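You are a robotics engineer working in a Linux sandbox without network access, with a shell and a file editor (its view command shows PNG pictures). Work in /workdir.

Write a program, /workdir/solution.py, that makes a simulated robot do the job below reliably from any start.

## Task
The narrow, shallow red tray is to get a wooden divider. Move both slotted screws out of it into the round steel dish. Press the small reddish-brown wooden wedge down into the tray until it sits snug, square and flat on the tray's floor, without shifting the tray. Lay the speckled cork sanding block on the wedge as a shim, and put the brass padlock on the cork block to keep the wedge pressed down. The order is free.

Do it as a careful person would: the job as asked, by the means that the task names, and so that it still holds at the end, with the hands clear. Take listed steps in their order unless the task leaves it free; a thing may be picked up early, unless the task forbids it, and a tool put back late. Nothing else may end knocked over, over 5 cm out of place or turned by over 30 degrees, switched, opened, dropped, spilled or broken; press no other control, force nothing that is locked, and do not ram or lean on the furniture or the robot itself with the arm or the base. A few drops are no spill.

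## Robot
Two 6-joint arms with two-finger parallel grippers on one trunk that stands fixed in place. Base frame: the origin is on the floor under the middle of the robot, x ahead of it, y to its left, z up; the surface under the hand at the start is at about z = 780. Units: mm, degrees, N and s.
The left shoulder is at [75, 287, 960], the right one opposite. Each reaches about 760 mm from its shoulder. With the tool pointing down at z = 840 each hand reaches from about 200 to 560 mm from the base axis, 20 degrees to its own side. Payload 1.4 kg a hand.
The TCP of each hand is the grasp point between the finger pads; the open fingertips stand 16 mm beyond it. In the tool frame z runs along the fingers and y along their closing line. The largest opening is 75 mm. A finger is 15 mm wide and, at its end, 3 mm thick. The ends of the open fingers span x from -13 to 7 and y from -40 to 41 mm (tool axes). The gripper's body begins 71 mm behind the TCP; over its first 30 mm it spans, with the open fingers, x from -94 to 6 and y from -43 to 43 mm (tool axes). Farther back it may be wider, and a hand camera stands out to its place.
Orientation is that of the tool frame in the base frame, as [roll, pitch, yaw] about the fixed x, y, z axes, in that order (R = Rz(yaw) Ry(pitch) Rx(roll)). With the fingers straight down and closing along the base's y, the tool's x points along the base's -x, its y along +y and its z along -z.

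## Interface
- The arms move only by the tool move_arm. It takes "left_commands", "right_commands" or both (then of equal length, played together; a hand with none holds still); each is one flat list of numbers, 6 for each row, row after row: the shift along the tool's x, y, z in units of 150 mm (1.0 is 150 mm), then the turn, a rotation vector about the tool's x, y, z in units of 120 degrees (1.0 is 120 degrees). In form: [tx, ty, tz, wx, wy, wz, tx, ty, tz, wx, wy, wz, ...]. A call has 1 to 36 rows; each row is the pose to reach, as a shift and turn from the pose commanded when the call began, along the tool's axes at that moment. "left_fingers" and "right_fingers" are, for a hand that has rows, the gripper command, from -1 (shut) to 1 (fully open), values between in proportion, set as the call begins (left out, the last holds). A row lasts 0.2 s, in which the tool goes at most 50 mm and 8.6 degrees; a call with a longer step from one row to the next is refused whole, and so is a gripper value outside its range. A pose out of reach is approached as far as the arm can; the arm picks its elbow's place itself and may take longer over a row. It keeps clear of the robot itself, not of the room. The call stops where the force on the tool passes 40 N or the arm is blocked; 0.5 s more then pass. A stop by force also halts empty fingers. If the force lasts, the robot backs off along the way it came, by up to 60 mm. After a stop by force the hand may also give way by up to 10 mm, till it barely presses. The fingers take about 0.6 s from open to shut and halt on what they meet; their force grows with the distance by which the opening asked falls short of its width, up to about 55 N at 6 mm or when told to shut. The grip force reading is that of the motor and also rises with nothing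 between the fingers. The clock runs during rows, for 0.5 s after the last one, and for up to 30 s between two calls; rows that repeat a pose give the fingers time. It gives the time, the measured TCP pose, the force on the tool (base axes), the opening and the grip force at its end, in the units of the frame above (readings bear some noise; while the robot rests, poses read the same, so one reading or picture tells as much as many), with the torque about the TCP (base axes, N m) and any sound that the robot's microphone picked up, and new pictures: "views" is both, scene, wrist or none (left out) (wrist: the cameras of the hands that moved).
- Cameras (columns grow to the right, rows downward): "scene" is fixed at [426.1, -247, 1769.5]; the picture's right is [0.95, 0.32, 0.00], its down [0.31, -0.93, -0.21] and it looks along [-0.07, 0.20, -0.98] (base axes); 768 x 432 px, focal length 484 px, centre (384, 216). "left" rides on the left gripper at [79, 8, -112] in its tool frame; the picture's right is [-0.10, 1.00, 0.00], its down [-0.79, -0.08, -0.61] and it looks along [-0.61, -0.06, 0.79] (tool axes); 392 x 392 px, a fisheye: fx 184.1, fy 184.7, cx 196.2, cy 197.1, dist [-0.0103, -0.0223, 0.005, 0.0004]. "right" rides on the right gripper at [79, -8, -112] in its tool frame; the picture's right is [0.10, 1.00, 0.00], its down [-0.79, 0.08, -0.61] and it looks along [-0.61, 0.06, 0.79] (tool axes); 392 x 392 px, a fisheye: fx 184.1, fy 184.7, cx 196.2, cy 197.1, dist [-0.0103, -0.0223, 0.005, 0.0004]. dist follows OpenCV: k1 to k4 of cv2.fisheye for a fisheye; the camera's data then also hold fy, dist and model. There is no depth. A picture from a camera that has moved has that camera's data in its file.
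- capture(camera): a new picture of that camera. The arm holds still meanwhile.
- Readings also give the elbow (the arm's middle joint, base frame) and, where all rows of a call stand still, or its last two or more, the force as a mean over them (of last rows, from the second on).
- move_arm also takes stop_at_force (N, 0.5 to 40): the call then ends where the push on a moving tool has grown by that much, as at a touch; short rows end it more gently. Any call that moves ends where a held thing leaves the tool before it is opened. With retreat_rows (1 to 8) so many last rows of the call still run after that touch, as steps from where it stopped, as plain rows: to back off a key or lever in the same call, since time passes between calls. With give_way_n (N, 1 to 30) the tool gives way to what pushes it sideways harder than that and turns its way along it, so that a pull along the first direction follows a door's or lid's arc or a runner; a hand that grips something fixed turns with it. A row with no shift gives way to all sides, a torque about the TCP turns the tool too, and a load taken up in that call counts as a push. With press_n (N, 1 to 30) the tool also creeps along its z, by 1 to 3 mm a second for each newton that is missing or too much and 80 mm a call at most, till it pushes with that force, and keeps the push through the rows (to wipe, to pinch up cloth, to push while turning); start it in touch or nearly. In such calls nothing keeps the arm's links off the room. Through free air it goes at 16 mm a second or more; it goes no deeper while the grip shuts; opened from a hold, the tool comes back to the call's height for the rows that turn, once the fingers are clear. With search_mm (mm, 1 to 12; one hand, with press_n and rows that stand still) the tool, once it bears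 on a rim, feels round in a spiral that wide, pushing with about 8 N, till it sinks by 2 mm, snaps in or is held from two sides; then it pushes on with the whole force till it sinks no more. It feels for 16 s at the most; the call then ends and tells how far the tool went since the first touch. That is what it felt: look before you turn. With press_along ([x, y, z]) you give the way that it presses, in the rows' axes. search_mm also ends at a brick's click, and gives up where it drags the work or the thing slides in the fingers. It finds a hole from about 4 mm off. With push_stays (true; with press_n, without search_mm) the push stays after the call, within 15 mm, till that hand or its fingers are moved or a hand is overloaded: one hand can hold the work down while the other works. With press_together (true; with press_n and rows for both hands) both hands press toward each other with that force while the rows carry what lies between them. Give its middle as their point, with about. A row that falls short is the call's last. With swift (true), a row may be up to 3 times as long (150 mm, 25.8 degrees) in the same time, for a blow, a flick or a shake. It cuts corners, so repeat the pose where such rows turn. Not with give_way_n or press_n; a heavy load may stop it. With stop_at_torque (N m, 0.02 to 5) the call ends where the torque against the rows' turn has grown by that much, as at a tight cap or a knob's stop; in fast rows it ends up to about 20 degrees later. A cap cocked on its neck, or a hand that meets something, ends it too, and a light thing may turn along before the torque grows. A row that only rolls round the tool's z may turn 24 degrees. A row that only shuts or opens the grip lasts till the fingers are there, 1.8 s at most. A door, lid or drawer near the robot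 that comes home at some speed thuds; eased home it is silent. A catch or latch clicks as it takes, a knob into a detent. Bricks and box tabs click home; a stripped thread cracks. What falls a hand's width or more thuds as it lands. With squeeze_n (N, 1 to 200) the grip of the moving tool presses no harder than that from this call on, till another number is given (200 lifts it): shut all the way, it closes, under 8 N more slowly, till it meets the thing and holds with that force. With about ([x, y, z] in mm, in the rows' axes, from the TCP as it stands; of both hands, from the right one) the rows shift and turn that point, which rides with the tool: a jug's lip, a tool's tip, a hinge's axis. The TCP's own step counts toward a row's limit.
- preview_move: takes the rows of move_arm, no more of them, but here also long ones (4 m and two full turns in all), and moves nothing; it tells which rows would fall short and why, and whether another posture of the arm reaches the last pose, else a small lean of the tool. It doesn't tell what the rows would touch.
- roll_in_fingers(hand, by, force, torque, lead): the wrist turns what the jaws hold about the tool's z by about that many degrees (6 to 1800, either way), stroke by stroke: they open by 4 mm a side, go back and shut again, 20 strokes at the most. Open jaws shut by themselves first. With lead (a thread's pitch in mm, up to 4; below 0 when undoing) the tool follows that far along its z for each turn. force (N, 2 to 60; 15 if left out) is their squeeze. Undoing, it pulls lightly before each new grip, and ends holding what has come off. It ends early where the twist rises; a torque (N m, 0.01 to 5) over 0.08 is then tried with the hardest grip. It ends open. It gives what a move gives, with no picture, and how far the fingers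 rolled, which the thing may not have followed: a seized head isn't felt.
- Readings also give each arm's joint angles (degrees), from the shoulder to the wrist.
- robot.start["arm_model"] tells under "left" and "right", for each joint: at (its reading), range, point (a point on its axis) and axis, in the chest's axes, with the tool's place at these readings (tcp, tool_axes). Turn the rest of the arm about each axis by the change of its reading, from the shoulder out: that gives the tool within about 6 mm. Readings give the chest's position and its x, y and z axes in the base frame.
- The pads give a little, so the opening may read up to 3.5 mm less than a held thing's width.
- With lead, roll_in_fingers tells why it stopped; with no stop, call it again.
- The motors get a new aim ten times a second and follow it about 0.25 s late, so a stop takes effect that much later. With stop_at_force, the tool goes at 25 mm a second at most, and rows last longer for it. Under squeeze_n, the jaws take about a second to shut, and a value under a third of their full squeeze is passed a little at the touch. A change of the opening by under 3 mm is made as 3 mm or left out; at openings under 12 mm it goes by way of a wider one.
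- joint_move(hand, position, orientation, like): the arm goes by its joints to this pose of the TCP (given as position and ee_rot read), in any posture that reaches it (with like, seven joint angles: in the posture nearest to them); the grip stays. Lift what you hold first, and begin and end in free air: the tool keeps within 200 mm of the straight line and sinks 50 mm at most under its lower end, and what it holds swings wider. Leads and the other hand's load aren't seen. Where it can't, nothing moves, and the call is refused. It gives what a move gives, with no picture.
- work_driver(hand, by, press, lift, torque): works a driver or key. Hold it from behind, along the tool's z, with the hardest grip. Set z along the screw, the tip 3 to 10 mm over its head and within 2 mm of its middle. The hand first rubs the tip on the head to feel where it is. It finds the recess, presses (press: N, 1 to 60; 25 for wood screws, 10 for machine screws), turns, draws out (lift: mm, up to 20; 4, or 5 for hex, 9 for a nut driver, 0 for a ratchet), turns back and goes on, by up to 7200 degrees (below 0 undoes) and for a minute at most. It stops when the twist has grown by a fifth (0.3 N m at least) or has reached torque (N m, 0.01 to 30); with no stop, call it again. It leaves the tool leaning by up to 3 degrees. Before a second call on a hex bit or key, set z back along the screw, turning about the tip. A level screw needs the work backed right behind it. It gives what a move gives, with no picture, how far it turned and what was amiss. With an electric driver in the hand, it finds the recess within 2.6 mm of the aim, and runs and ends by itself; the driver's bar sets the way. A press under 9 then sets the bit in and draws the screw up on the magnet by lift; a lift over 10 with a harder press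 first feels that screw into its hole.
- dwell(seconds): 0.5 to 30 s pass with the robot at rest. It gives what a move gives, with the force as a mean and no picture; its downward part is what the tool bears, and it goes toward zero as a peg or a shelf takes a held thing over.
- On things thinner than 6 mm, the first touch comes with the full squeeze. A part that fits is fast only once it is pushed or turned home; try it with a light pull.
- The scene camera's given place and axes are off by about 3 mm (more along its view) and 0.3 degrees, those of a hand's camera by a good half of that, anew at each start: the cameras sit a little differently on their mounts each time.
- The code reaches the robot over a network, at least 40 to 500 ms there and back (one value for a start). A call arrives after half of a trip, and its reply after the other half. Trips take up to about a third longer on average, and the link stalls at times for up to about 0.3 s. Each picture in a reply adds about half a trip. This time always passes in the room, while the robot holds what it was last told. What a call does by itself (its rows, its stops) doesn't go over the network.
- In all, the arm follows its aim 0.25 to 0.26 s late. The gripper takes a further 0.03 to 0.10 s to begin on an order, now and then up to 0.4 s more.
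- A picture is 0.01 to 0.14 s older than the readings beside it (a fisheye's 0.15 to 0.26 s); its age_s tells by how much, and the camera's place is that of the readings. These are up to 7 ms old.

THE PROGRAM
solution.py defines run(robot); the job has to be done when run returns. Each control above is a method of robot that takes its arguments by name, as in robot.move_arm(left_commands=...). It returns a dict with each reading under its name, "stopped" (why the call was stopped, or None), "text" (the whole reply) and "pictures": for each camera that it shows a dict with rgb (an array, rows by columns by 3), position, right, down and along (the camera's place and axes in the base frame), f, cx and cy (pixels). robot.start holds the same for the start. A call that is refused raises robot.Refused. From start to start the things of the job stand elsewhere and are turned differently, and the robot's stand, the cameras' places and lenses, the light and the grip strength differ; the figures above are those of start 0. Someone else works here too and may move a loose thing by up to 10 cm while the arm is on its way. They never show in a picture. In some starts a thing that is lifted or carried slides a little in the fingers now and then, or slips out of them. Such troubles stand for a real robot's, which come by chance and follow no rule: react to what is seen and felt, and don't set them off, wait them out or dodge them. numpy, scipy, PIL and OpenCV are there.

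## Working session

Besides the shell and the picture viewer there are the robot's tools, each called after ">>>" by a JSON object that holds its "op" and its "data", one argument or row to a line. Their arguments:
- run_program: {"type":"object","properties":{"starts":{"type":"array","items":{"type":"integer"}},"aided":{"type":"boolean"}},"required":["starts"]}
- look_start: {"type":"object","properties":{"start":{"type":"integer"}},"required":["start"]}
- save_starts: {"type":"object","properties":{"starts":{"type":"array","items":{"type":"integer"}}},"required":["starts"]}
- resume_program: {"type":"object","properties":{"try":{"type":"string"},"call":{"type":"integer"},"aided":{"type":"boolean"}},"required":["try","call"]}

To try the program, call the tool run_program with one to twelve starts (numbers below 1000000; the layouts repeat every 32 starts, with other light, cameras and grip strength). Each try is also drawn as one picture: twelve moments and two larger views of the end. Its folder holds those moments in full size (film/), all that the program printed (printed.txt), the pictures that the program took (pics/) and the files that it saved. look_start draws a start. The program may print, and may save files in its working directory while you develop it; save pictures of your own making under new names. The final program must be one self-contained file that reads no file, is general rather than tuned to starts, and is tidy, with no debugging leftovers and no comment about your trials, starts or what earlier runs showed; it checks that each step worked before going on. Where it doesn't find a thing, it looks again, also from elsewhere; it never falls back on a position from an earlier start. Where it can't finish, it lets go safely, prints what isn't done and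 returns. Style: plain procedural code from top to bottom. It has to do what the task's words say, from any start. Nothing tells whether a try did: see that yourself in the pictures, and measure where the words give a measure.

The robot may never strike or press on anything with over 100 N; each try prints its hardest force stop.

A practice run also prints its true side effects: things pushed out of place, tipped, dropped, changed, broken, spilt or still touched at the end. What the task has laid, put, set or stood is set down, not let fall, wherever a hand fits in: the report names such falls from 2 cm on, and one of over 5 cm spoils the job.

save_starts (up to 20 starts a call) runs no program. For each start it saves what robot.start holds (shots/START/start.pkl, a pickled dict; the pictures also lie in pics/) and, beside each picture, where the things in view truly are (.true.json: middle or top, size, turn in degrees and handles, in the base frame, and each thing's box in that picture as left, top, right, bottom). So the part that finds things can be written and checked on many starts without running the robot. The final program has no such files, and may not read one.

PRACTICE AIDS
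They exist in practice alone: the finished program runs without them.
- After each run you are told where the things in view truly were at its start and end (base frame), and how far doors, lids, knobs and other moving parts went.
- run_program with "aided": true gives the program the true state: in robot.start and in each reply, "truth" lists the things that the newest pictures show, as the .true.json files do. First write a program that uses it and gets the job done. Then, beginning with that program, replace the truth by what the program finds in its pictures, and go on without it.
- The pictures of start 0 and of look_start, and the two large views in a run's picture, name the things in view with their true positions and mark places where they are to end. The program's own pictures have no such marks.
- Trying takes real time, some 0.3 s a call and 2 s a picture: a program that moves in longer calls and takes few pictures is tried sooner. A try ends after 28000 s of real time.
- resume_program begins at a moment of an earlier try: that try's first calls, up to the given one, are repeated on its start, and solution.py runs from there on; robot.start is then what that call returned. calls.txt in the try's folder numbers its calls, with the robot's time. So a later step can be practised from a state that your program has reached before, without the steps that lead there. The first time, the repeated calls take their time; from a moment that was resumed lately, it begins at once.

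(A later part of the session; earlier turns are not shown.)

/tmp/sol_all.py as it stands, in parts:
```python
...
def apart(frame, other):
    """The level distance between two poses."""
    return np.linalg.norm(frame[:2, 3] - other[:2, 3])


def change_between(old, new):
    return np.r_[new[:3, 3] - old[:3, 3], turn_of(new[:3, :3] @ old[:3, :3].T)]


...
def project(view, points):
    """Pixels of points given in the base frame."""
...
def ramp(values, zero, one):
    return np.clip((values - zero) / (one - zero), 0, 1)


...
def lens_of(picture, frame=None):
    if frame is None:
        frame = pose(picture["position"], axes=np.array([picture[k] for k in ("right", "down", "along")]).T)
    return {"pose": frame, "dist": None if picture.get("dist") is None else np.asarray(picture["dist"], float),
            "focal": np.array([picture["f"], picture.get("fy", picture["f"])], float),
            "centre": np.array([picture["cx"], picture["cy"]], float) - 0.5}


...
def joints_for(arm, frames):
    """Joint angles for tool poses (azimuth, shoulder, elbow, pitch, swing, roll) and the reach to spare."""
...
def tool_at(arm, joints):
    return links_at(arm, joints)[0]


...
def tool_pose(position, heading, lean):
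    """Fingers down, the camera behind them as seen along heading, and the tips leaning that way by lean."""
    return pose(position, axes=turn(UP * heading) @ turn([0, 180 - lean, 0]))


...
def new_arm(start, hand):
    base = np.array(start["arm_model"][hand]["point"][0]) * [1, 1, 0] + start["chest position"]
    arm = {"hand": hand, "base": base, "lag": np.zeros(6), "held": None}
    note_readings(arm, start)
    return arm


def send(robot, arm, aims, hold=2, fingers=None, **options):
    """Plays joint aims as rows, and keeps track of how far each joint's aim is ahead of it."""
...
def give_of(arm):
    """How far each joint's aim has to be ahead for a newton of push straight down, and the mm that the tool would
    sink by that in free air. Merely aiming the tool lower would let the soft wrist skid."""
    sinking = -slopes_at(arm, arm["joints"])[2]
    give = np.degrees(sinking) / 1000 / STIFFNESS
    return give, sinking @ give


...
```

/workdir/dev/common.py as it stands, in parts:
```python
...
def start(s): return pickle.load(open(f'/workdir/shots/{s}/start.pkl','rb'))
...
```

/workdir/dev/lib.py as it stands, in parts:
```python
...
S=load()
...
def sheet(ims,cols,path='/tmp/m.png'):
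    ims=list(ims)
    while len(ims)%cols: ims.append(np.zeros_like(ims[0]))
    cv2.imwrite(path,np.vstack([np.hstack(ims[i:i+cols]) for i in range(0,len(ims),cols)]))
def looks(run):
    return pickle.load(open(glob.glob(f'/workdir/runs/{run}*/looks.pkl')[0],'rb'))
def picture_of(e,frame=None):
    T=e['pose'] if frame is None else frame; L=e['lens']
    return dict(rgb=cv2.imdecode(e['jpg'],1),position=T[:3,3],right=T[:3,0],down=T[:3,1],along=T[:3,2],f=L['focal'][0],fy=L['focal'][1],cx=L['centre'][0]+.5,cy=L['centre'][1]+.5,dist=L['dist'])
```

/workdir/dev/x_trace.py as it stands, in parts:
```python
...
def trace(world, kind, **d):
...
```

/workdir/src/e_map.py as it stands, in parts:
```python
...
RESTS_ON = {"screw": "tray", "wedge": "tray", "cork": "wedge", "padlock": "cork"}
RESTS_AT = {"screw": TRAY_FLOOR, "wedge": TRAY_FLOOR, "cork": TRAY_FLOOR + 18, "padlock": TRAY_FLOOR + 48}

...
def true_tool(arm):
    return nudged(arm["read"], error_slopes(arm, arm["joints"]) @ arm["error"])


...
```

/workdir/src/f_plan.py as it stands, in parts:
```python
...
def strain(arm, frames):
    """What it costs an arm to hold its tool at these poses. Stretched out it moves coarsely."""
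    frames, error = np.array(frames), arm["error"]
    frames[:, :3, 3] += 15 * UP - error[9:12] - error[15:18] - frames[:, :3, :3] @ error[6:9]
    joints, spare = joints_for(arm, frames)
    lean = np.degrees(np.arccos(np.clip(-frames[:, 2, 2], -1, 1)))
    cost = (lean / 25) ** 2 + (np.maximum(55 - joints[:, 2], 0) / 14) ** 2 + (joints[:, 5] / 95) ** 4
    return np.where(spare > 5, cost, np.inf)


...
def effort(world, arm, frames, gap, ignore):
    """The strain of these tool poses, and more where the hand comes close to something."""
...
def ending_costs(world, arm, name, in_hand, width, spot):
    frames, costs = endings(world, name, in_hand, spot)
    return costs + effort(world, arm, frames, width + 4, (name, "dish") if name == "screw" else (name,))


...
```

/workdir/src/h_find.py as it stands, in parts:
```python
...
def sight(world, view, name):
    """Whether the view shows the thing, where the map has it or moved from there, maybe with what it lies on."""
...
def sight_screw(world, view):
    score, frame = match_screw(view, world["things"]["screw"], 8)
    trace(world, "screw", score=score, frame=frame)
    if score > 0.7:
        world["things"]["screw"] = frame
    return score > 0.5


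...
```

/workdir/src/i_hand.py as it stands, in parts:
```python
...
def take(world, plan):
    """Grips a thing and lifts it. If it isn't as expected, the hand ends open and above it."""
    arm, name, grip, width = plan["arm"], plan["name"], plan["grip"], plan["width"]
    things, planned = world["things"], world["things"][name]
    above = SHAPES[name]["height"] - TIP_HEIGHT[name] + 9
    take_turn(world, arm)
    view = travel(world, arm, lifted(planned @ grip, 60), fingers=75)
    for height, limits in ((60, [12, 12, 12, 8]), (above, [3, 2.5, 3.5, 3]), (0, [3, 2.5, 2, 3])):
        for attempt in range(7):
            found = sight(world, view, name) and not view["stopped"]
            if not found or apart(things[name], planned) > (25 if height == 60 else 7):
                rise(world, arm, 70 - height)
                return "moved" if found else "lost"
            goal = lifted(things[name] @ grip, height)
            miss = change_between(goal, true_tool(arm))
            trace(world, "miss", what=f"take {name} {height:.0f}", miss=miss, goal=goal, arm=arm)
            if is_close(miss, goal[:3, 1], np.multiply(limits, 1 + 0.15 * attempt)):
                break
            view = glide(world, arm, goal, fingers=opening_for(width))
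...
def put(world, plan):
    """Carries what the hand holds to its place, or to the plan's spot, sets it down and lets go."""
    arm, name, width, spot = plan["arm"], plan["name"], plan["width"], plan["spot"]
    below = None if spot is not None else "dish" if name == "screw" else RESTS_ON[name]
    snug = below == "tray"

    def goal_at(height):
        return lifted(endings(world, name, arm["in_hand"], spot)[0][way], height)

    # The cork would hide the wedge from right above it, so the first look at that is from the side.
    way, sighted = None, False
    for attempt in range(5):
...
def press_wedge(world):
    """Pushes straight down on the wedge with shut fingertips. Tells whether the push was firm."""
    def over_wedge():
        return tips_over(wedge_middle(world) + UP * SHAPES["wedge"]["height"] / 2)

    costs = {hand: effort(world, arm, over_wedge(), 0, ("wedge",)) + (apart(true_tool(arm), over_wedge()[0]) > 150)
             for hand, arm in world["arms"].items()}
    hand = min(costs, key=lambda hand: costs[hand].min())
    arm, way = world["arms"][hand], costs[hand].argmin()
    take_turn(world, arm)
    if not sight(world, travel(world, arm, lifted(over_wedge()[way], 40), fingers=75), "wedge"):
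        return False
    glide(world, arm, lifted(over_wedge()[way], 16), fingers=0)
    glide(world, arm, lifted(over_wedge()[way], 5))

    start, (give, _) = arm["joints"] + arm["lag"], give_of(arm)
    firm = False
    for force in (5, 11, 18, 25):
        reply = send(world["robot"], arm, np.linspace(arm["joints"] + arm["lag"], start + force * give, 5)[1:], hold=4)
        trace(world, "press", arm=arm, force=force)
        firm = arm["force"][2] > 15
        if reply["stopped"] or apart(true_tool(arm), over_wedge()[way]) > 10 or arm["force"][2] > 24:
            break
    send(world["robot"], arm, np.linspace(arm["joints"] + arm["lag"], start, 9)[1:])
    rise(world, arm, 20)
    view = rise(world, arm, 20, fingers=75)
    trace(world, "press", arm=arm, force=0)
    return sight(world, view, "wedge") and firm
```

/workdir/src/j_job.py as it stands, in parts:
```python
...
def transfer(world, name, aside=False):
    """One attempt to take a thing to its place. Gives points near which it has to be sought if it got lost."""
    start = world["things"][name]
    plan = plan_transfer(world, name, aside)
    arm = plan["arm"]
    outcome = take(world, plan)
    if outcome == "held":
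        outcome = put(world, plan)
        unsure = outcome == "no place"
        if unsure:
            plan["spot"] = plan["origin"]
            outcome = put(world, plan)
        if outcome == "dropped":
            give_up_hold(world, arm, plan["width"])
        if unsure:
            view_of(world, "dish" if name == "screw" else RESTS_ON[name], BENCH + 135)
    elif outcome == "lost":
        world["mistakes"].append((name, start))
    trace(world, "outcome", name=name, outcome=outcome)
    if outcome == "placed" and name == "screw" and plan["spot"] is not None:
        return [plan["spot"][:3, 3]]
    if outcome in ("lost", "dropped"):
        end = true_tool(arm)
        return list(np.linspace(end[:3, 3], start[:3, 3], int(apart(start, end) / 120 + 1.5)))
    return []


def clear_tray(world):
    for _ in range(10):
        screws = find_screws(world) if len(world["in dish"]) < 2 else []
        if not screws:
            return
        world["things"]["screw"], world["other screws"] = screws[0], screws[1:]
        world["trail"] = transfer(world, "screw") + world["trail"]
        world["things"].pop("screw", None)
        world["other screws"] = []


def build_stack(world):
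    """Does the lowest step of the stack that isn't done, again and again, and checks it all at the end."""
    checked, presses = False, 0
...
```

```bash
cd /workdir; for s in 4 11; do echo "== $s"; W=190 dev/lg 012_start$s 'PLAN|OUTCOME|STOP|SOUND|spot|Error|screws|GRIP'; done
```

```text
== 4
3 spot tray 1.00 [625.5 11.1 786.] yaw 162.9
3 spot dish 1.00 [578.4 248.8 790.] yaw 0.0
3 spot cork 0.70 [625.4 -161. 795.] yaw 27.3
3 spot wedge 0.78 [458.5 -67.4 789.] yaw 154.9
3 spot padlock 0.92 [445. 243.9 787.5] yaw -71.8
4 screws [1.00 [601.8 15.1 790.5] yaw 0.0, 0.99 [644. 2. 790.5] yaw 0.0, 1.01 [601.9 15.3 790.5] yaw 0.0, 0.99 [644.2 2.2 790.5] yaw 0.0] [[601.0, 21.0, 791.0]]
4 PLAN screw 4.0 [601.9 15.3 790.5] yaw 0.0 left lean 43 cant 0 10 None
8 OUTCOME {name: screw, outcome: lost}
9 screws [1.00 [602.7 16.7 790.5] yaw 0.0, 1.00 [602.5 16.6 790.5] yaw 0.0, 0.98 [644.9 3.2 790.5] yaw 0.0, 0.98 [644.8 3.2 790.5] yaw 0.0] [[644.0, 8.0, 791.0], [601.0, 21.0, 791.0]]
9 PLAN screw 4.0 [602.7 16.7 790.5] yaw 0.0 left lean 43 cant 0 10 None
13 OUTCOME {name: screw, outcome: lost}
14 screws [1.00 [602.9 16.9 790.5] yaw 0.0, 0.97 [645.1 3.9 790.5] yaw 0.0, 0.97 [644.7 3.7 790.5] yaw 0.0, 1.01 [602.8 17.2 790.5] yaw 0.0] [[601.0, 21.0, 791.0]]
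14 PLAN screw 4.0 [602.8 17.2 790.5] yaw 0.0 left lean 43 cant 0 10 None
18 OUTCOME {name: screw, outcome: lost}
19 screws [1.00 [603.5 17.2 790.5] yaw 0.0, 1.00 [603.2 17.2 790.5] yaw 0.0, 1.00 [645.7 3.5 790.5] yaw 0.0, 0.99 [645.6 3.6 790.5] yaw 0.0, 0.99 [645.6 3.7 790.5] yaw 0.0] [[601.0, 21.0, 79
19 PLAN screw 4.0 [603.5 17.2 790.5] yaw 0.0 left lean 43 cant 0 10 None
23 OUTCOME {name: screw, outcome: lost}
24 screws [1.01 [603. 17.5 790.5] yaw 0.0, 1.00 [603.3 17.5 790.5] yaw 0.0, 0.97 [645.4 4.2 790.5] yaw 0.0, 0.97 [645.1 4.3 790.5] yaw 0.0] [[601.0, 21.0, 791.0]]
24 PLAN screw 3.9 [603. 17.5 790.5] yaw 0.0 left lean 39 cant 0 10 None
28 OUTCOME {name: screw, outcome: lost}
29 screws [1.00 [603.7 17.2 790.5] yaw 0.0, 1.01 [603.8 17.5 790.5] yaw 0.0, 1.00 [645.2 4.3 790.5] yaw 0.0, 1.00 [645.4 4.2 790.5] yaw 0.0, 1.00 [645.7 4. 790.5] yaw 0.0] [[644.0, 8.0, 791.
29 PLAN screw 4.0 [603.8 17.5 790.5] yaw 0.0 left lean 43 cant 0 10 None
33 OUTCOME {name: screw, outcome: lost}
34 screws [1.01 [603.3 17.5 790.5] yaw 0.0, 1.01 [603.3 17.9 790.5] yaw 0.0, 0.98 [645.5 4.6 790.5] yaw 0.0] [[601.0, 21.0, 791.0]]
34 PLAN screw 3.9 [603.3 17.9 790.5] yaw 0.0 left lean 39 cant 0 10 None
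38 OUTCOME {name: screw, outcome: lost}
39 screws [1.00 [603.2 17.9 790.5] yaw 0.0, 1.00 [603.2 17.7 790.5] yaw 0.0, 1.00 [645.5 4.5 790.5] yaw 0.0, 1.00 [645. 4.7 790.5] yaw 0.0] [[601.0, 21.0, 791.0]]
39 PLAN screw 8.3 [645. 4.7 790.5] yaw 0.0 left lean 43 cant 0 10 None
42 OUTCOME {name: screw, outcome: moved}
43 screws [1.01 [603.8 17.8 790.5] yaw 0.0, 1.01 [603.5 18.2 790.5] yaw 0.0, 0.98 [646.8 3.9 790.5] yaw 0.0] [[601.0, 21.0, 791.0]]
43 PLAN screw 3.9 [603.5 18.2 790.5] yaw 0.0 left lean 39 cant 0 10 None
49 OUTCOME {name: screw, outcome: lost}
50 screws [1.01 [603.5 18.1 790.5] yaw 0.0, 0.97 [645.8 4.8 790.5] yaw 0.0] [[644.0, 8.0, 791.0], [601.0, 21.0, 791.0]]
50 PLAN screw 3.9 [603.5 18.1 790.5] yaw 0.0 left lean 39 cant 0 10 None
55 GRIP gap 8.6
63 OUTCOME {name: screw, outcome: placed}
63 PLAN wedge 12.5 [460.1 -64.5 789.] yaw 153.7 right lean 10 cant -0 45.5 [440. -150. 789.] yaw 90.0
69 GRIP gap 44.5
76 OUTCOME {name: wedge, outcome: placed}
76 PLAN wedge 8.4 [437.6 -151.1 788.5] yaw 90.5 tilt 1.2 left lean 44 cant 0 45.5 None
80 spot wedge 0.98 [495.2 -115.2 789.] yaw 94.7
81 OUTCOME {name: wedge, outcome: moved}
81 PLAN wedge 8.6 [495.3 -116. 789.] yaw 94.5 left lean 43 cant 0 45.5 None
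85 GRIP gap 44.5
95 OUTCOME {name: wedge, outcome: placed}
101 STOPPED stopped in row 8 (left hand): the arm was blocked (hand on something outside); the commanded pose is now the measured one
104 PLAN cork 12.1 [629.2 -161.3 795.] yaw 26.9 right lean 43 cant -0 62 None
112 GRIP gap 61.4
121 OUTCOME {name: cork, outcome: placed}
121 PLAN padlock 9.8 [449.9 246.9 787.5] yaw -72.8 left lean 43 cant 0 40 None
131 GRIP gap 39.4
142 OUTCOME {name: padlock, outcome: placed}
== 11
3 spot tray 1.00 [599.2 22.2 786.] yaw 74.9
3 spot dish 1.00 [648.1 169.9 790.] yaw -0.0
3 spot cork 0.68 [519.8 -190.5 795.] yaw 4.7
3 spot wedge 0.88 [497.3 -19.1 789.] yaw -52.4
3 spot padlock 0.90 [536.9 199.2 787.5] yaw -6.5
4 screws [0.99 [592.7 -3.6 790.5] yaw 0.0, 1.00 [605.2 39.7 790.5] yaw 0.0, 0.99 [605.5 39.6 790.5] yaw 0.0] [[603.0, 38.0, 791.0], [592.0, -5.0, 791.0]]
4 PLAN screw 5.3 [605.2 39.7 790.5] yaw 0.0 left lean 39 cant 0 10 None
8 OUTCOME {name: screw, outcome: lost}
9 screws [0.99 [604.8 40.2 790.5] yaw 0.0, 1.00 [604.6 40.4 790.5] yaw 0.0, 0.99 [604.7 40.3 790.5] yaw 0.0, 0.99 [593.1 -3.5 790.5] yaw 0.0, 1.00 [592.6 -3.2 790.5] yaw 0.0] [[603.0, 38.0, 
9 PLAN screw 5.6 [592.6 -3.2 790.5] yaw 0.0 left lean 43 cant 0 10 None
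13 OUTCOME {name: screw, outcome: lost}
14 screws [0.99 [605.4 39.6 790.5] yaw 0.0, 0.99 [593. -3.9 790.5] yaw 0.0, 1.00 [605.8 39.5 790.5] yaw 0.0, 0.98 [593.2 -3.8 790.5] yaw 0.0] [[603.0, 38.0, 791.0], [592.0, -5.0, 791.0]]
14 PLAN screw 5.3 [605.8 39.5 790.5] yaw 0.0 left lean 39 cant 0 10 None
18 OUTCOME {name: screw, outcome: lost}
19 screws [0.99 [593.2 -3.8 790.5] yaw 0.0, 0.98 [605.3 39.9 790.5] yaw 0.0, 0.99 [605.2 40. 790.5] yaw 0.0, 0.98 [593.1 -3.5 790.5] yaw 0.0] [[603.0, 38.0, 791.0], [592.0, -5.0, 791.0]]
19 PLAN screw 5.6 [593.2 -3.8 790.5] yaw 0.0 left lean 43 cant 0 10 None
23 GRIP gap 9.2
30 OUTCOME {name: screw, outcome: placed}
31 screws [0.99 [605.3 38.7 790.5] yaw 0.0, 0.99 [605.5 38.5 790.5] yaw 0.0] [[603.0, 38.0, 791.0], [610.0, 170.0, 790.0]]
31 PLAN screw 5.5 [605.3 38.7 790.5] yaw 0.0 left lean 39 cant 0 10 None
35 OUTCOME {name: screw, outcome: lost}
36 screws [1.00 [605.5 39. 790.5] yaw 0.0, 0.99 [605.6 38.9 790.5] yaw 0.0] [[603.0, 38.0, 791.0], [610.0, 170.0, 790.0]]
36 PLAN screw 5.5 [605.5 39. 790.5] yaw 0.0 left lean 39 cant 0 10 None
40 OUTCOME {name: screw, outcome: lost}
41 screws [1.00 [605.5 39. 790.5] yaw 0.0, 0.99 [605.6 38.9 790.5] yaw 0.0] [[603.0, 38.0, 791.0], [610.0, 170.0, 790.0]]
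41 PLAN screw 5.5 [605.5 39. 790.5] yaw 0.0 left lean 39 cant 0 10 None
46 OUTCOME {name: screw, outcome: lost}
47 screws [0.99 [605.5 39. 790.5] yaw 0.0, 0.99 [605.6 39. 790.5] yaw 0.0] [[603.0, 38.0, 791.0], [610.0, 170.0, 790.0]]
47 PLAN screw 5.5 [605.5 39. 790.5] yaw 0.0 left lean 39 cant 0 10 None
51 OUTCOME {name: screw, outcome: lost}
52 screws [0.99 [605.2 39.6 790.5] yaw 0.0, 0.99 [605.2 39.6 790.5] yaw 0.0] [[603.0, 38.0, 791.0], [610.0, 170.0, 790.0]]
52 PLAN screw 5.4 [605.2 39.6 790.5] yaw 0.0 left lean 39 cant 0 10 None
56 GRIP gap 8.8
63 OUTCOME {name: screw, outcome: placed}
63 PLAN wedge 9.2 [498. -19.6 789.] yaw -53.2 right lean 43 cant 0 45.5 None
69 GRIP gap 44.3
76 OUTCOME {name: wedge, outcome: placed}
82 STOPPED stopped in row 8 (right hand): the arm was blocked (hand on something outside); the commanded pose is now the measured one
85 PLAN cork 7.2 [519.7 -193.4 795.] yaw 3.8 right lean 43 cant -0 62 None
98 GRIP gap 61.4
109 OUTCOME {name: cork, outcome: placed}
109 PLAN padlock 9.8 [539.8 201.2 787.5] yaw -5.2 left lean 43 cant 0 40 None
117 GRIP gap 39.7
128 OUTCOME {name: padlock, outcome: placed}
128 PLAN padlock 9.4 [537.9 201.9 788.6] yaw -5.1 tilt 0.3 left lean 43 cant -0 40 None
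132 GRIP gap 39.5
146 OUTCOME {name: padlock, outcome: placed}
```

```bash
cd /workdir/dev; W=130 ./lg 012_start4 'screw |miss' 5 13; W=130 ./lg 012_start11 'screw |miss' 31 46;  python - <<'EOF'
from lib import *
ims=[]
for run,calls in (('012_start4',(6,7,11,12)),('012_start11',(33,34,44,45))):
    for e in looks(run):
        if e['n'] in calls:
            p=picture_of(e); v=S.lens_of(p); P=e['things']['screw'][:3,3]
            c=S.project(v,P).astype(int); k=5
            im=cv2.resize(p['rgb'][c[1]-30:c[1]+30,c[0]-32:c[0]+32,::-1],None,fx=k,fy=k,interpolation=cv2.INTER_CUBIC)
            cv2.putText(im,str(e['n']),(2,14),0,.5,(0,255,255),1); ims.append(im)
sheet(ims,4)
EOF
```

```text
5 screw 0.98 [602.1 15.5 790.5]
5 miss take screw 60 [-1.2 0.3 2.6 0.2 -0.1 0.1] elbow 48
5 screw 0.98 [602.4 15.8 790.5]
5 miss take screw 16 [-1.5 0. 46.6 0.2 -0.1 0.1] elbow 48
6 screw 0.78 [601.6 16.4 790.5]
6 miss take screw 16 [-0.2 -1.2 0.4 0.3 -0. 0.1] elbow 53
6 screw 0.77 [601.6 16.3 790.5]
6 miss take screw 0 [-0.2 -1.2 16.4 0.3 -0. 0.1] elbow 53
7 screw 0.32 [602.7 15.6 790.5]
9 PLAN screw 4.0 [602.7 16.7 790.5] yaw 0.0 left lean 43 cant 0 10 None
10 screw 0.98 [602.4 16.3 790.5]
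10 miss take screw 60 [0. 1. -1.4 0. 0.3 0.1] elbow 48
10 screw 0.98 [602.4 16.3 790.5]
10 miss take screw 16 [0. 1. 42.6 0. 0.3 0.1] elbow 48
11 screw 0.86 [602.7 16.6 790.5]
11 miss take screw 16 [-1.3 0.5 -0.2 0.2 0.3 0.2] elbow 53
11 screw 0.86 [602.7 16.6 790.5]
11 miss take screw 0 [-1.3 0.5 15.8 0.2 0.3 0.2] elbow 53
12 screw 0.18 [636.8 5.6 790.5]
31 PLAN screw 5.5 [605.3 38.7 790.5] yaw 0.0 left lean 39 cant 0 10 None
32 screw 0.96 [605.8 38.3 790.5]
32 miss take screw 60 [-1.6 1.6 -2.4 0.1 0.1 0.1] elbow 41
32 screw 0.96 [605.8 38.3 790.5]
32 miss take screw 16 [-1.6 1.6 41.6 0.1 0.1 0.1] elbow 41
33 screw 0.96 [606.8 38. 790.5]
33 miss take screw 16 [-1.2 -0.6 -2.8 0.2 0.3 -0.] elbow 45
33 screw 0.96 [606.9 38. 790.5]
33 miss take screw 0 [-1.3 -0.6 13.2 0.2 0.3 -0.] elbow 45
34 screw 0.48 [606.9 38. 790.5]
36 PLAN screw 5.5 [605.5 39. 790.5] yaw 0.0 left lean 39 cant 0 10 None
37 screw 0.97 [605.5 39. 790.5]
37 miss take screw 60 [-0.4 -0.7 0.9 0.2 0.1 -0.] elbow 40
37 screw 0.97 [605.5 38.9 790.5]
37 miss take screw 16 [-0.4 -0.7 44.9 0.2 0.1 -0.] elbow 40
38 screw 0.97 [606.6 38.7 790.5]
38 miss take screw 16 [-1.1 0.5 -2.5 0. 0.3 -0.2] elbow 46
38 screw 0.97 [606.6 38.6 790.5]
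38 miss take screw 0 [-1.1 0.5 13.5 0. 0.3 -0.2] elbow 46
39 screw 0.28 [606.3 38.3 790.5]
41 PLAN screw 5.5 [605.5 39. 790.5] yaw 0.0 left lean 39 cant 0 10 None
42 screw 0.97 [605.5 38.9 790.5]
42 miss take screw 60 [1.3 0. 0.1 -0. 0.1 -0.] elbow 39
42 screw 0.97 [605.5 38.9 790.5]
42 miss take screw 16 [1.3 0. 44.1 -0. 0.1 -0.] elbow 39
43 screw 0.92 [606.6 38.7 790.5]
43 miss take screw 16 [-4.2 1.3 -2.1 0.5 0.2 0.1] elbow 48
44 screw 0.96 [605.9 39.1 790.5]
44 miss take screw 16 [0.4 -1.8 -0.3 0.1 0.3 -0.2] elbow 45
44 screw 0.96 [605.9 39.1 790.5]
44 miss take screw 0 [0.4 -1.7 15.7 0.1 0.3 -0.2] elbow 45
45 screw 0.23 [608.3 36.9 790.5]
```

View /tmp/m.png

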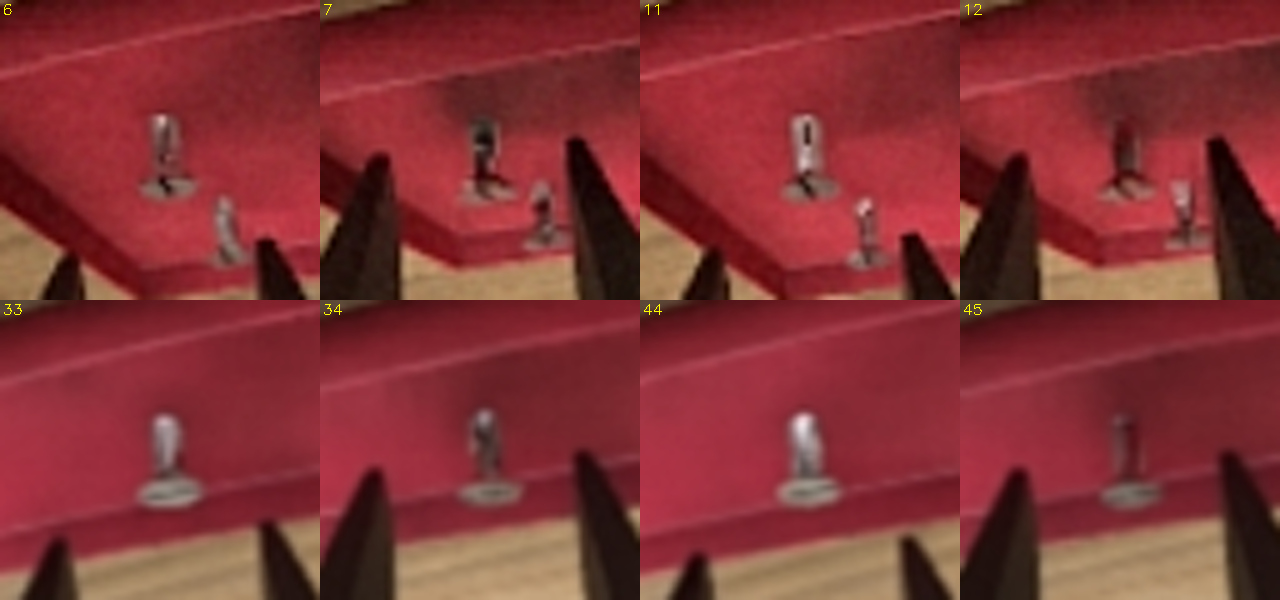

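```bash
cd /workdir/dev; for s in 1 2 4 11 15 26; do echo "== $s"; W=130 ./lg 012_start$s 'PRESS|STOP'; done; W=200 ./lg 012_start4 'look' 86 104 | cut -c1-130
```

```text
== 1
53 PRESS 5 [619.1 -73. 817.6] lean 38 [-0.7 -0.5 5.9]
54 PRESS 11 [617.6 -73.2 814.7] lean 38 [1.3 0.1 10.6]
55 STOPPED stopped in row 8 (right hand): the arm was blocked (hand on something outside); the commanded pose is now the measured 
55 PRESS 18 [622.4 -72.3 819.3] lean 39 [0.9 -0.7 16.9]
58 PRESS 0 [606.7 -75.2 834.7] lean 34 [0.6 -0.4 -3.] [628. -70. 786.] yaw 170.0
== 2
64 PRESS 5 [557.8 24.7 818.2] lean 29 [-0.3 0.4 5.2]
65 PRESS 11 [556.8 24.9 816.1] lean 28 [-2.4 0.9 10.]
66 PRESS 18 [554.6 26.1 813.4] lean 28 [2.1 -1.5 17.3]
67 STOPPED stopped in row 8 (left hand): the arm was blocked (hand on something outside); the commanded pose is now the measured o
67 PRESS 25 [561.3 22.5 819.1] lean 30 [1.9 -1.4 23.5]
70 PRESS 0 [543.4 32.5 833.6] lean 24 [-1.5 0.8 -2.2] [567. 22. 786.] yaw 163.0
== 4
99 PRESS 5 [620.8 16.6 816.8] lean 42 [-3.1 1.6 5.4]
100 PRESS 11 [619.5 17. 814.9] lean 42 [0.4 -0.1 11.2]
101 STOPPED stopped in row 8 (left hand): the arm was blocked (hand on something outside); the commanded pose is now the measured 
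101 PRESS 18 [625.7 13.9 817.7] lean 44 [-0.9 0.3 17.7]
104 PRESS 0 [607.6 22.7 835.6] lean 37 [-0.5 0.7 -2.8] [630. 13. 786.] yaw 163.0
== 11
80 PRESS 5 [589.9 12.6 817.8] lean 42 [1.6 1.3 5.9]
81 PRESS 11 [588.9 12.2 815.1] lean 42 [-0.3 0.3 11.6]
82 STOPPED stopped in row 8 (right hand): the arm was blocked (hand on something outside); the commanded pose is now the measured 
82 PRESS 18 [594.3 15. 819.6] lean 44 [-1.3 -0.3 17.9]
85 PRESS 0 [578.4 5.6 837.2] lean 37 [2.2 1.4 -2.6] [597. 19. 786.] yaw -106.0
== 15
47 PRESS 5 [528.5 72.7 820.6] lean 23 [-5.6 2.7 4.4]
48 PRESS 11 [528. 73.3 819.4] lean 23 [3.3 -1.9 11.7]
49 PRESS 18 [526.8 74.2 817.7] lean 23 [-2.8 1.1 16.7]
50 PRESS 25 [524.1 76.2 814.7] lean 22 [-0.8 0.5 23.7]
53 PRESS 0 [530.2 72.2 861.7] lean 23 [-1.5 1.1 -2.6] [536. 69. 786.] yaw 15.0
== 26
44 PRESS 5 [564.7 -103.1 818.8] lean 22 [2. 0.7 4.8]
45 PRESS 11 [563.7 -103.3 816.6] lean 22 [3. 1.3 10.1]
46 PRESS 18 [561.3 -104. 813.1] lean 22 [-0.3 0. 15.9]
47 PRESS 25 [558.8 -104.6 808.9] lean 21 [-0.7 -0.5 22.1]
50 PRESS 0 [565.7 -102.2 861.6] lean 23 [0.7 0.1 -2.8] [577. -101. 786.] yaw 127.0
86 look 80 l [485.8 -115.8 825.7] gap 44.5 F [2.7 -3.2 -2.3] tra[5.8 -3.2 0. -0.7] cor[2.9 -4.5 -0. 0.1] wed[2.6 -4.2 0.6 -0.2]
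87 look 81 l [624.4 19.4 836.] gap 44.5 F [-1.4 0.1 2.] tra[5.4 -3.7 -0. -0.8] cor[3. -4.3 -0. 0.] wed[5.8 -2.8 -0.3 -1.]
88 look 82 l [622.3 17.3 818.9] gap 44.5 F [1.8 -0.6 1.7] tra[5.5 -3.4 0. -0.7] wed[5.8 -3.3 -0.3 -1.1]
89 look 83 l [625.2 15.3 818.1] gap 44.5 F [-2.8 1.9 3.1] tra[4.7 -2.5 0. -0.7] wed[5.9 -3.5 0.3 -1.]
90 look 84 l [625.6 14.9 817.9] gap 44.5 F [-1.5 1.2 3.6] tra[3.9 -1.6 0. -0.8] wed[5.3 -2.8 0.2 -1.]
91 look 85 l [625.8 14.8 817.1] gap 44.5 F [-0.9 0.6 3.6] tra[2.3 -0.8 0. -0.8] wed[3.6 -2.1 -0.5 -1.2]
92 look 86 l [625.4 15. 817.3] gap 44.5 F [-0.4 0.7 4.1] tra[2.4 -0.8 -0. -0.8] wed[3.1 -2. -0.3 -1.2]
94 look 87 l [617.9 17.4 822.3] gap 51.5 F [0.9 -0.4 -2.8] tra[4.7 -4.1 0.1 -0.9] cor[4.3 -5.6 -0. -0.1] wed[5.4 -4.8 -0.7 -1.5]
95 look 88 l [618.8 16.8 848.1] gap 74.6 F [-1.7 0.8 -2.4] tra[5. -4.2 0.1 -0.8] cor[4.3 -5.7 -0. -0.1] wed[5.2 -4.7 -0.7 -1.3]
96 look 89 l [624.8 15.5 860.5] gap 74.6 F [-1.7 1.9 1.8] tra[5.1 -4.3 0. -0.7] cor[4.3 -5.7 -0. -0.1] wed[5. -4.7 -0.8 -1.1]
97 look 90 l [623.5 15.5 832.3] gap 0.0 F [-1.1 1. 1.1] tra[5.2 -4.2 0. -0.7] cor[4.3 -5.5 0. -0.1] wed[5.1 -4.8 -0.8 -1.1]
98 look 91 l [624.1 14.4 827.5] gap 0.0 F [-1.1 0.7 2.1] tra[5.2 -4.2 0. -0.7] cor[4.2 -5.4 -0. -0.1] wed[5.1 -4.8 -0.8 -1.1]
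103 look 92 l [612.7 20.2 829.2] gap 0.0 F [0.9 -0.5 -2.] tra[4.3 -4.3 0. -0.6] cor[4.2 -5.4 -0. -0.1] wed[4.2 -3.9 -0.7 -1.]
104 look 93 l [607.6 22.7 835.6] gap 74.9 F [-0.5 0.7 -2.8] tra[4.3 -4.4 0. -0.6] cor[4.2 -5.3 -0. -0.1] wed[4.2 -3.9 -0.8 -1.]
```

```bash
cd /workdir/dev; W=170 ./lg 012_start11 'look|spot|miss|fit' 117 128
```

```text
118 fit chi 1 [-0. 0.2 0.2 -0. 0.2 -0.1] dis0.96/24 pad0.83/12
118 look 104 l [537. 210.4 809.9] gap 39.7 F [0.5 0.1 -3.4] dis[1.7 5. -0. 0.2] pad[3.2 2.4 0.5 -0.3]
119 fit chi 2 [0.3 0. 0.6 -0.1 0.1 -0.] dis0.96/24 pad0.83/12
119 look 105 l [540. 210.9 816.6] gap 39.7 F [-0.2 -0.2 0.7] dis[1.5 5.2 -0. 0.3] pad[2.9 2.9 1.2 -1.2]
119 miss put padlock 25 [-0.7 0.6 -4.8 0.1 0.6 -0.1] elbow 34
119 miss put padlock 12 [-0.7 0.6 8.2 0.1 0.6 -0.1] elbow 34
120 fit chi 1 [-0. 0.1 0.1 -0. 0.3 -0.] dis0.92/24 pad0.92/12
120 look 106 l [538. 211.2 805.9] gap 39.7 F [8.2 1.1 -2.3] dis[1.6 5.3 0. 0.3] pad[3. 2.2 1.3 -0.6]
120 miss put padlock 12 [-2.6 0.9 -2.6 0.2 0.8 0.5] elbow 38
121 fit chi 0 [0. 0. 0. 0. 0. 0.] pad0.92/12
121 look 107 l [539.8 211.6 797.8] gap 39.7 F [-2.7 -0.6 1.1] pad[2.8 2.7 0.2 -1.2]
121 miss put padlock down [-0.8 1.3 1.3 0.4 0.3 -0.] elbow 38
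122 fit chi 0 [0. 0. 0. 0. 0. 0.] pad0.92/12
122 look 108 l [539.9 211.6 797.7] gap 39.7 F [-0.7 0.4 2.1] pad[3.1 2.7 0.1 -0.2]
122 miss put padlock down [-0.8 1.3 1.2 0.4 0.2 -0.] elbow 38
123 fit chi 0 [0. 0. 0. 0. 0. 0.] pad0.92/12
123 look 109 l [540.1 211.6 797.6] gap 39.7 F [-4.1 -0.6 2.4] pad[3.3 2.7 0.1 -0.1]
123 miss put padlock down [-0.6 1.3 1.1 0.4 0.1 0.] elbow 38
124 fit chi 0 [0. 0. 0. 0. 0. 0.] pad0.92/12
124 look 110 l [539.9 211.1 797.4] gap 39.7 F [2. 0.5 3.] pad[3.1 2.1 -0.1 -0.1]
126 fit chi 2 [1.3 0.4 -0.3 0.1 -0.1 0.1] dis0.92/24 pad0.83/24
126 look 111 l [536.5 211.2 822.] gap 50.7 F [-1.3 -0.3 -2.3] dis[2.1 5.2 -0. 0.5] pad[4.2 2. 0.7 -0.]
127 fit chi 2 [-0.1 0.6 -0.2 0.2 -0. 0.2] tra1.00/26 dis0.88/24 pad0.75/24
127 look 112 l [536.4 211.7 846.9] gap 74.7 F [-1.4 -0.4 -2.2] tra[3.8 0.5 0. 0.1] dis[2.3 5.4 0. 0.3] pad[4.1 2.8 0.6 0.1]
128 fit chi 10 [-0.6 -3.3 0.7 -0.2 0.2 0.3] tra1.00/26 dis0.79/24 cor0.69/32 pad1.00/11
128 look 113 l [535.3 50.6 916.9] gap 74.7 F [8. -3.3 1.3] tra[3.8 1.2 0. 0.] dis[2.4 3.3 -0. -0.3] cor[1.4 0.6 0.5 0.3] pad[4. 2.4 1.1 -0.1]
128 CHECK {name: wedge, miss: ([0.1, -1.8, -1.1, 1. , -0.9, 1.])}
128 CHECK {name: cork, miss: ([-0.1, 0.6, 0.6, -0.2, 0.3, 0.2])}
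128 CHECK {name: padlock, miss: ([-63.6, 186.9, -50.9, -0.2, 0.2, -4.2])}
```

```bash
cd /workdir/dev; W=170 ./lg 012_start4 'miss' 86 94; sed -n 99,104p ../runs/012_start4/calls.txt | cut -c1-250; python - <<'EOF'
from lib import *
st=start(0)
for hand,p,lean,fs in (('right',[619,-73,817],38,(11,18)),('left',[557,25,818],29,(18,25)),('left',[620,16,817],42,(11,18)),('left',[528,72,820],23,(25,)),('right',[564,-103,818],22,(25,))):
    arm=S.new_arm(st,hand); way=np.array(p[:2])-arm['base'][:2]
    T=S.tool_pose(p,np.degrees(np.arctan2(way[1],way[0])),lean); arm['joints']=S.joints_for(arm,T)[0][0]
    g,s=S.give_of(arm)
    for f in fs:
        d=S.change_between(T,S.tool_at(arm,arm['joints']+g*f))
        print(hand,lean,f,'give',g*f,'shift',d[:3],round(np.linalg.norm(d[:3])),'turn',round(np.linalg.norm(d[3:]),1))
EOF
```

```text
87 miss put wedge 25 [3.2 2.7 4.7 0.3 -0.3 -0.2] elbow 38
87 miss put wedge 12 [3.2 2.7 17.7 0.3 -0.3 -0.2] elbow 38
88 miss put wedge 12 [1.3 0.4 0.6 -0.1 -0.5 -0.4] elbow 40
89 miss put wedge down [4. -1.8 11.9 -0.8 -1.7 -0.3] elbow 40
90 miss put wedge down [4.2 -2.1 11.8 -1. -2. -0.3] elbow 40
91 miss put wedge down [4.1 -2.1 11. -1.2 -2.4 -0.4] elbow 40
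99 285.4 s move_arm
100 287.7 s move_arm
101 290.5 s move_arm
102 293.2 s move_arm
103 295.1 s move_arm
104 297.3 s move_arm
right 38 11 give [-0.    4.59  2.82  7.14 -0.    0.  ] shift [-53.69 -21.81 -70.99] 92 turn 14.5
right 38 18 give [-0.    7.52  4.61 11.68 -0.    0.  ] shift [ -92.41  -37.53 -107.89] 147 turn 23.8
left 29 18 give [ 0.    7.06  4.19  8.04  0.   -0.  ] shift [-70.    38.74 -88.44] 119 turn 19.3
left 29 25 give [ 0.    9.81  5.82 11.17  0.   -0.  ] shift [-100.58   55.67 -114.96] 163 turn 26.8
left 42 11 give [ 0.    4.79  2.94  8.07  0.   -0.  ] shift [-55.3   28.05 -79.51] 101 turn 15.8
left 42 18 give [ 0.    7.84  4.82 13.2   0.   -0.  ] shift [ -95.89   48.64 -120.5 ] 161 turn 25.9
left 23 25 give [ 0.    8.96  5.3   7.64  0.   -0.  ] shift [-84.17  41.01 -94.25] 133 turn 21.9
right 22 25 give [-0.    9.33  5.33  7.05  0.   -0.  ] shift [ -84.92  -33.2  -100.76] 136 turn 21.7
```

```bash
cd /workdir; python - <<'EOF'
def sub(f, a, b, n=1):
    s=open(f).read(); assert s.count(a)==n, (f, a, s.count(a)); open(f,'w').write(s.replace(a,b))
sub('src/f_plan.py','''    return np.where(spare > 5, cost, np.inf)''','''    return np.where(spare > 0.5, cost + 6 * ramp(spare, 10, 0) ** 2, np.inf)''')
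sub('src/f_plan.py','''    return costs + effort(world, arm, frames, width + 4, (name, "dish") if name == "screw" else (name,))''',
'''    return costs + effort(world, arm, frames, width + 4, (name, GOES_TO[name]) if spot is None else (name,))''')
sub('src/e_map.py','''RESTS_AT =''','''GOES_TO = {**RESTS_ON, "screw": "dish"}
RESTS_AT =''')
sub('src/i_hand.py','''    below = None if spot is not None else "dish" if name == "screw" else RESTS_ON[name]''','''    below = GOES_TO[name] if spot is None else None''')
sub('src/j_job.py','''"dish" if name == "screw" else RESTS_ON[name]''','''GOES_TO[name]''')
sub('src/i_hand.py','''            found = sight(world, view, name) and not view["stopped"]
''','''            shaded = name == "screw" and height == 0
            found = (shaded or sight(world, view, name)) and not view["stopped"]
''')
sub('src/h_find.py','return score > 0.5','return score > 0.4')
sub('src/i_hand.py','''    firm = False
    for force in (5, 11, 18, 25):
        reply = send(world["robot"], arm, np.linspace(arm["joints"] + arm["lag"], start + force * give, 5)[1:], hold=4)
        trace(world, "press", arm=arm, force=force)
        firm = arm["force"][2] > 15
        if reply["stopped"] or apart(true_tool(arm), over_wedge()[way]) > 10 or arm["force"][2] > 24:
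            break
    send(world["robot"], arm, np.linspace(arm["joints"] + arm["lag"], start, 9)[1:])
''','''    for force in (5, 11):
        reply = send(world["robot"], arm, np.linspace(arm["joints"] + arm["lag"], start + force * give, 5)[1:], hold=4)
        trace(world, "press", arm=arm, force=force)
        steady = not reply["stopped"] and apart(true_tool(arm), over_wedge()[way]) < 10
        if not steady:
            break
    firm = steady and arm["force"][2] > 6
    if firm:
        send(world["robot"], arm, start + np.outer([14, 17, 20, 22, 22, 22, 19, 16, 13, 10, 7, 4, 2, 0], give))
    if not firm or abs(arm["joints"] + arm["lag"] - start).max() > 0.1:
        send(world["robot"], arm, np.linspace(arm["joints"] + arm["lag"], start, 9)[1:])
    trace(world, "press", arm=arm, force=1)
''')
sub('src/j_job.py','''        world["other screws"] = []

''','''        world["other screws"] = []
    if len(world["in dish"]) < 2:
        raise RuntimeError("a screw can't be got into the dish")

''')
EOF
dev/build.sh dev/x_trace.py
```

```text
1599 solution.py
```

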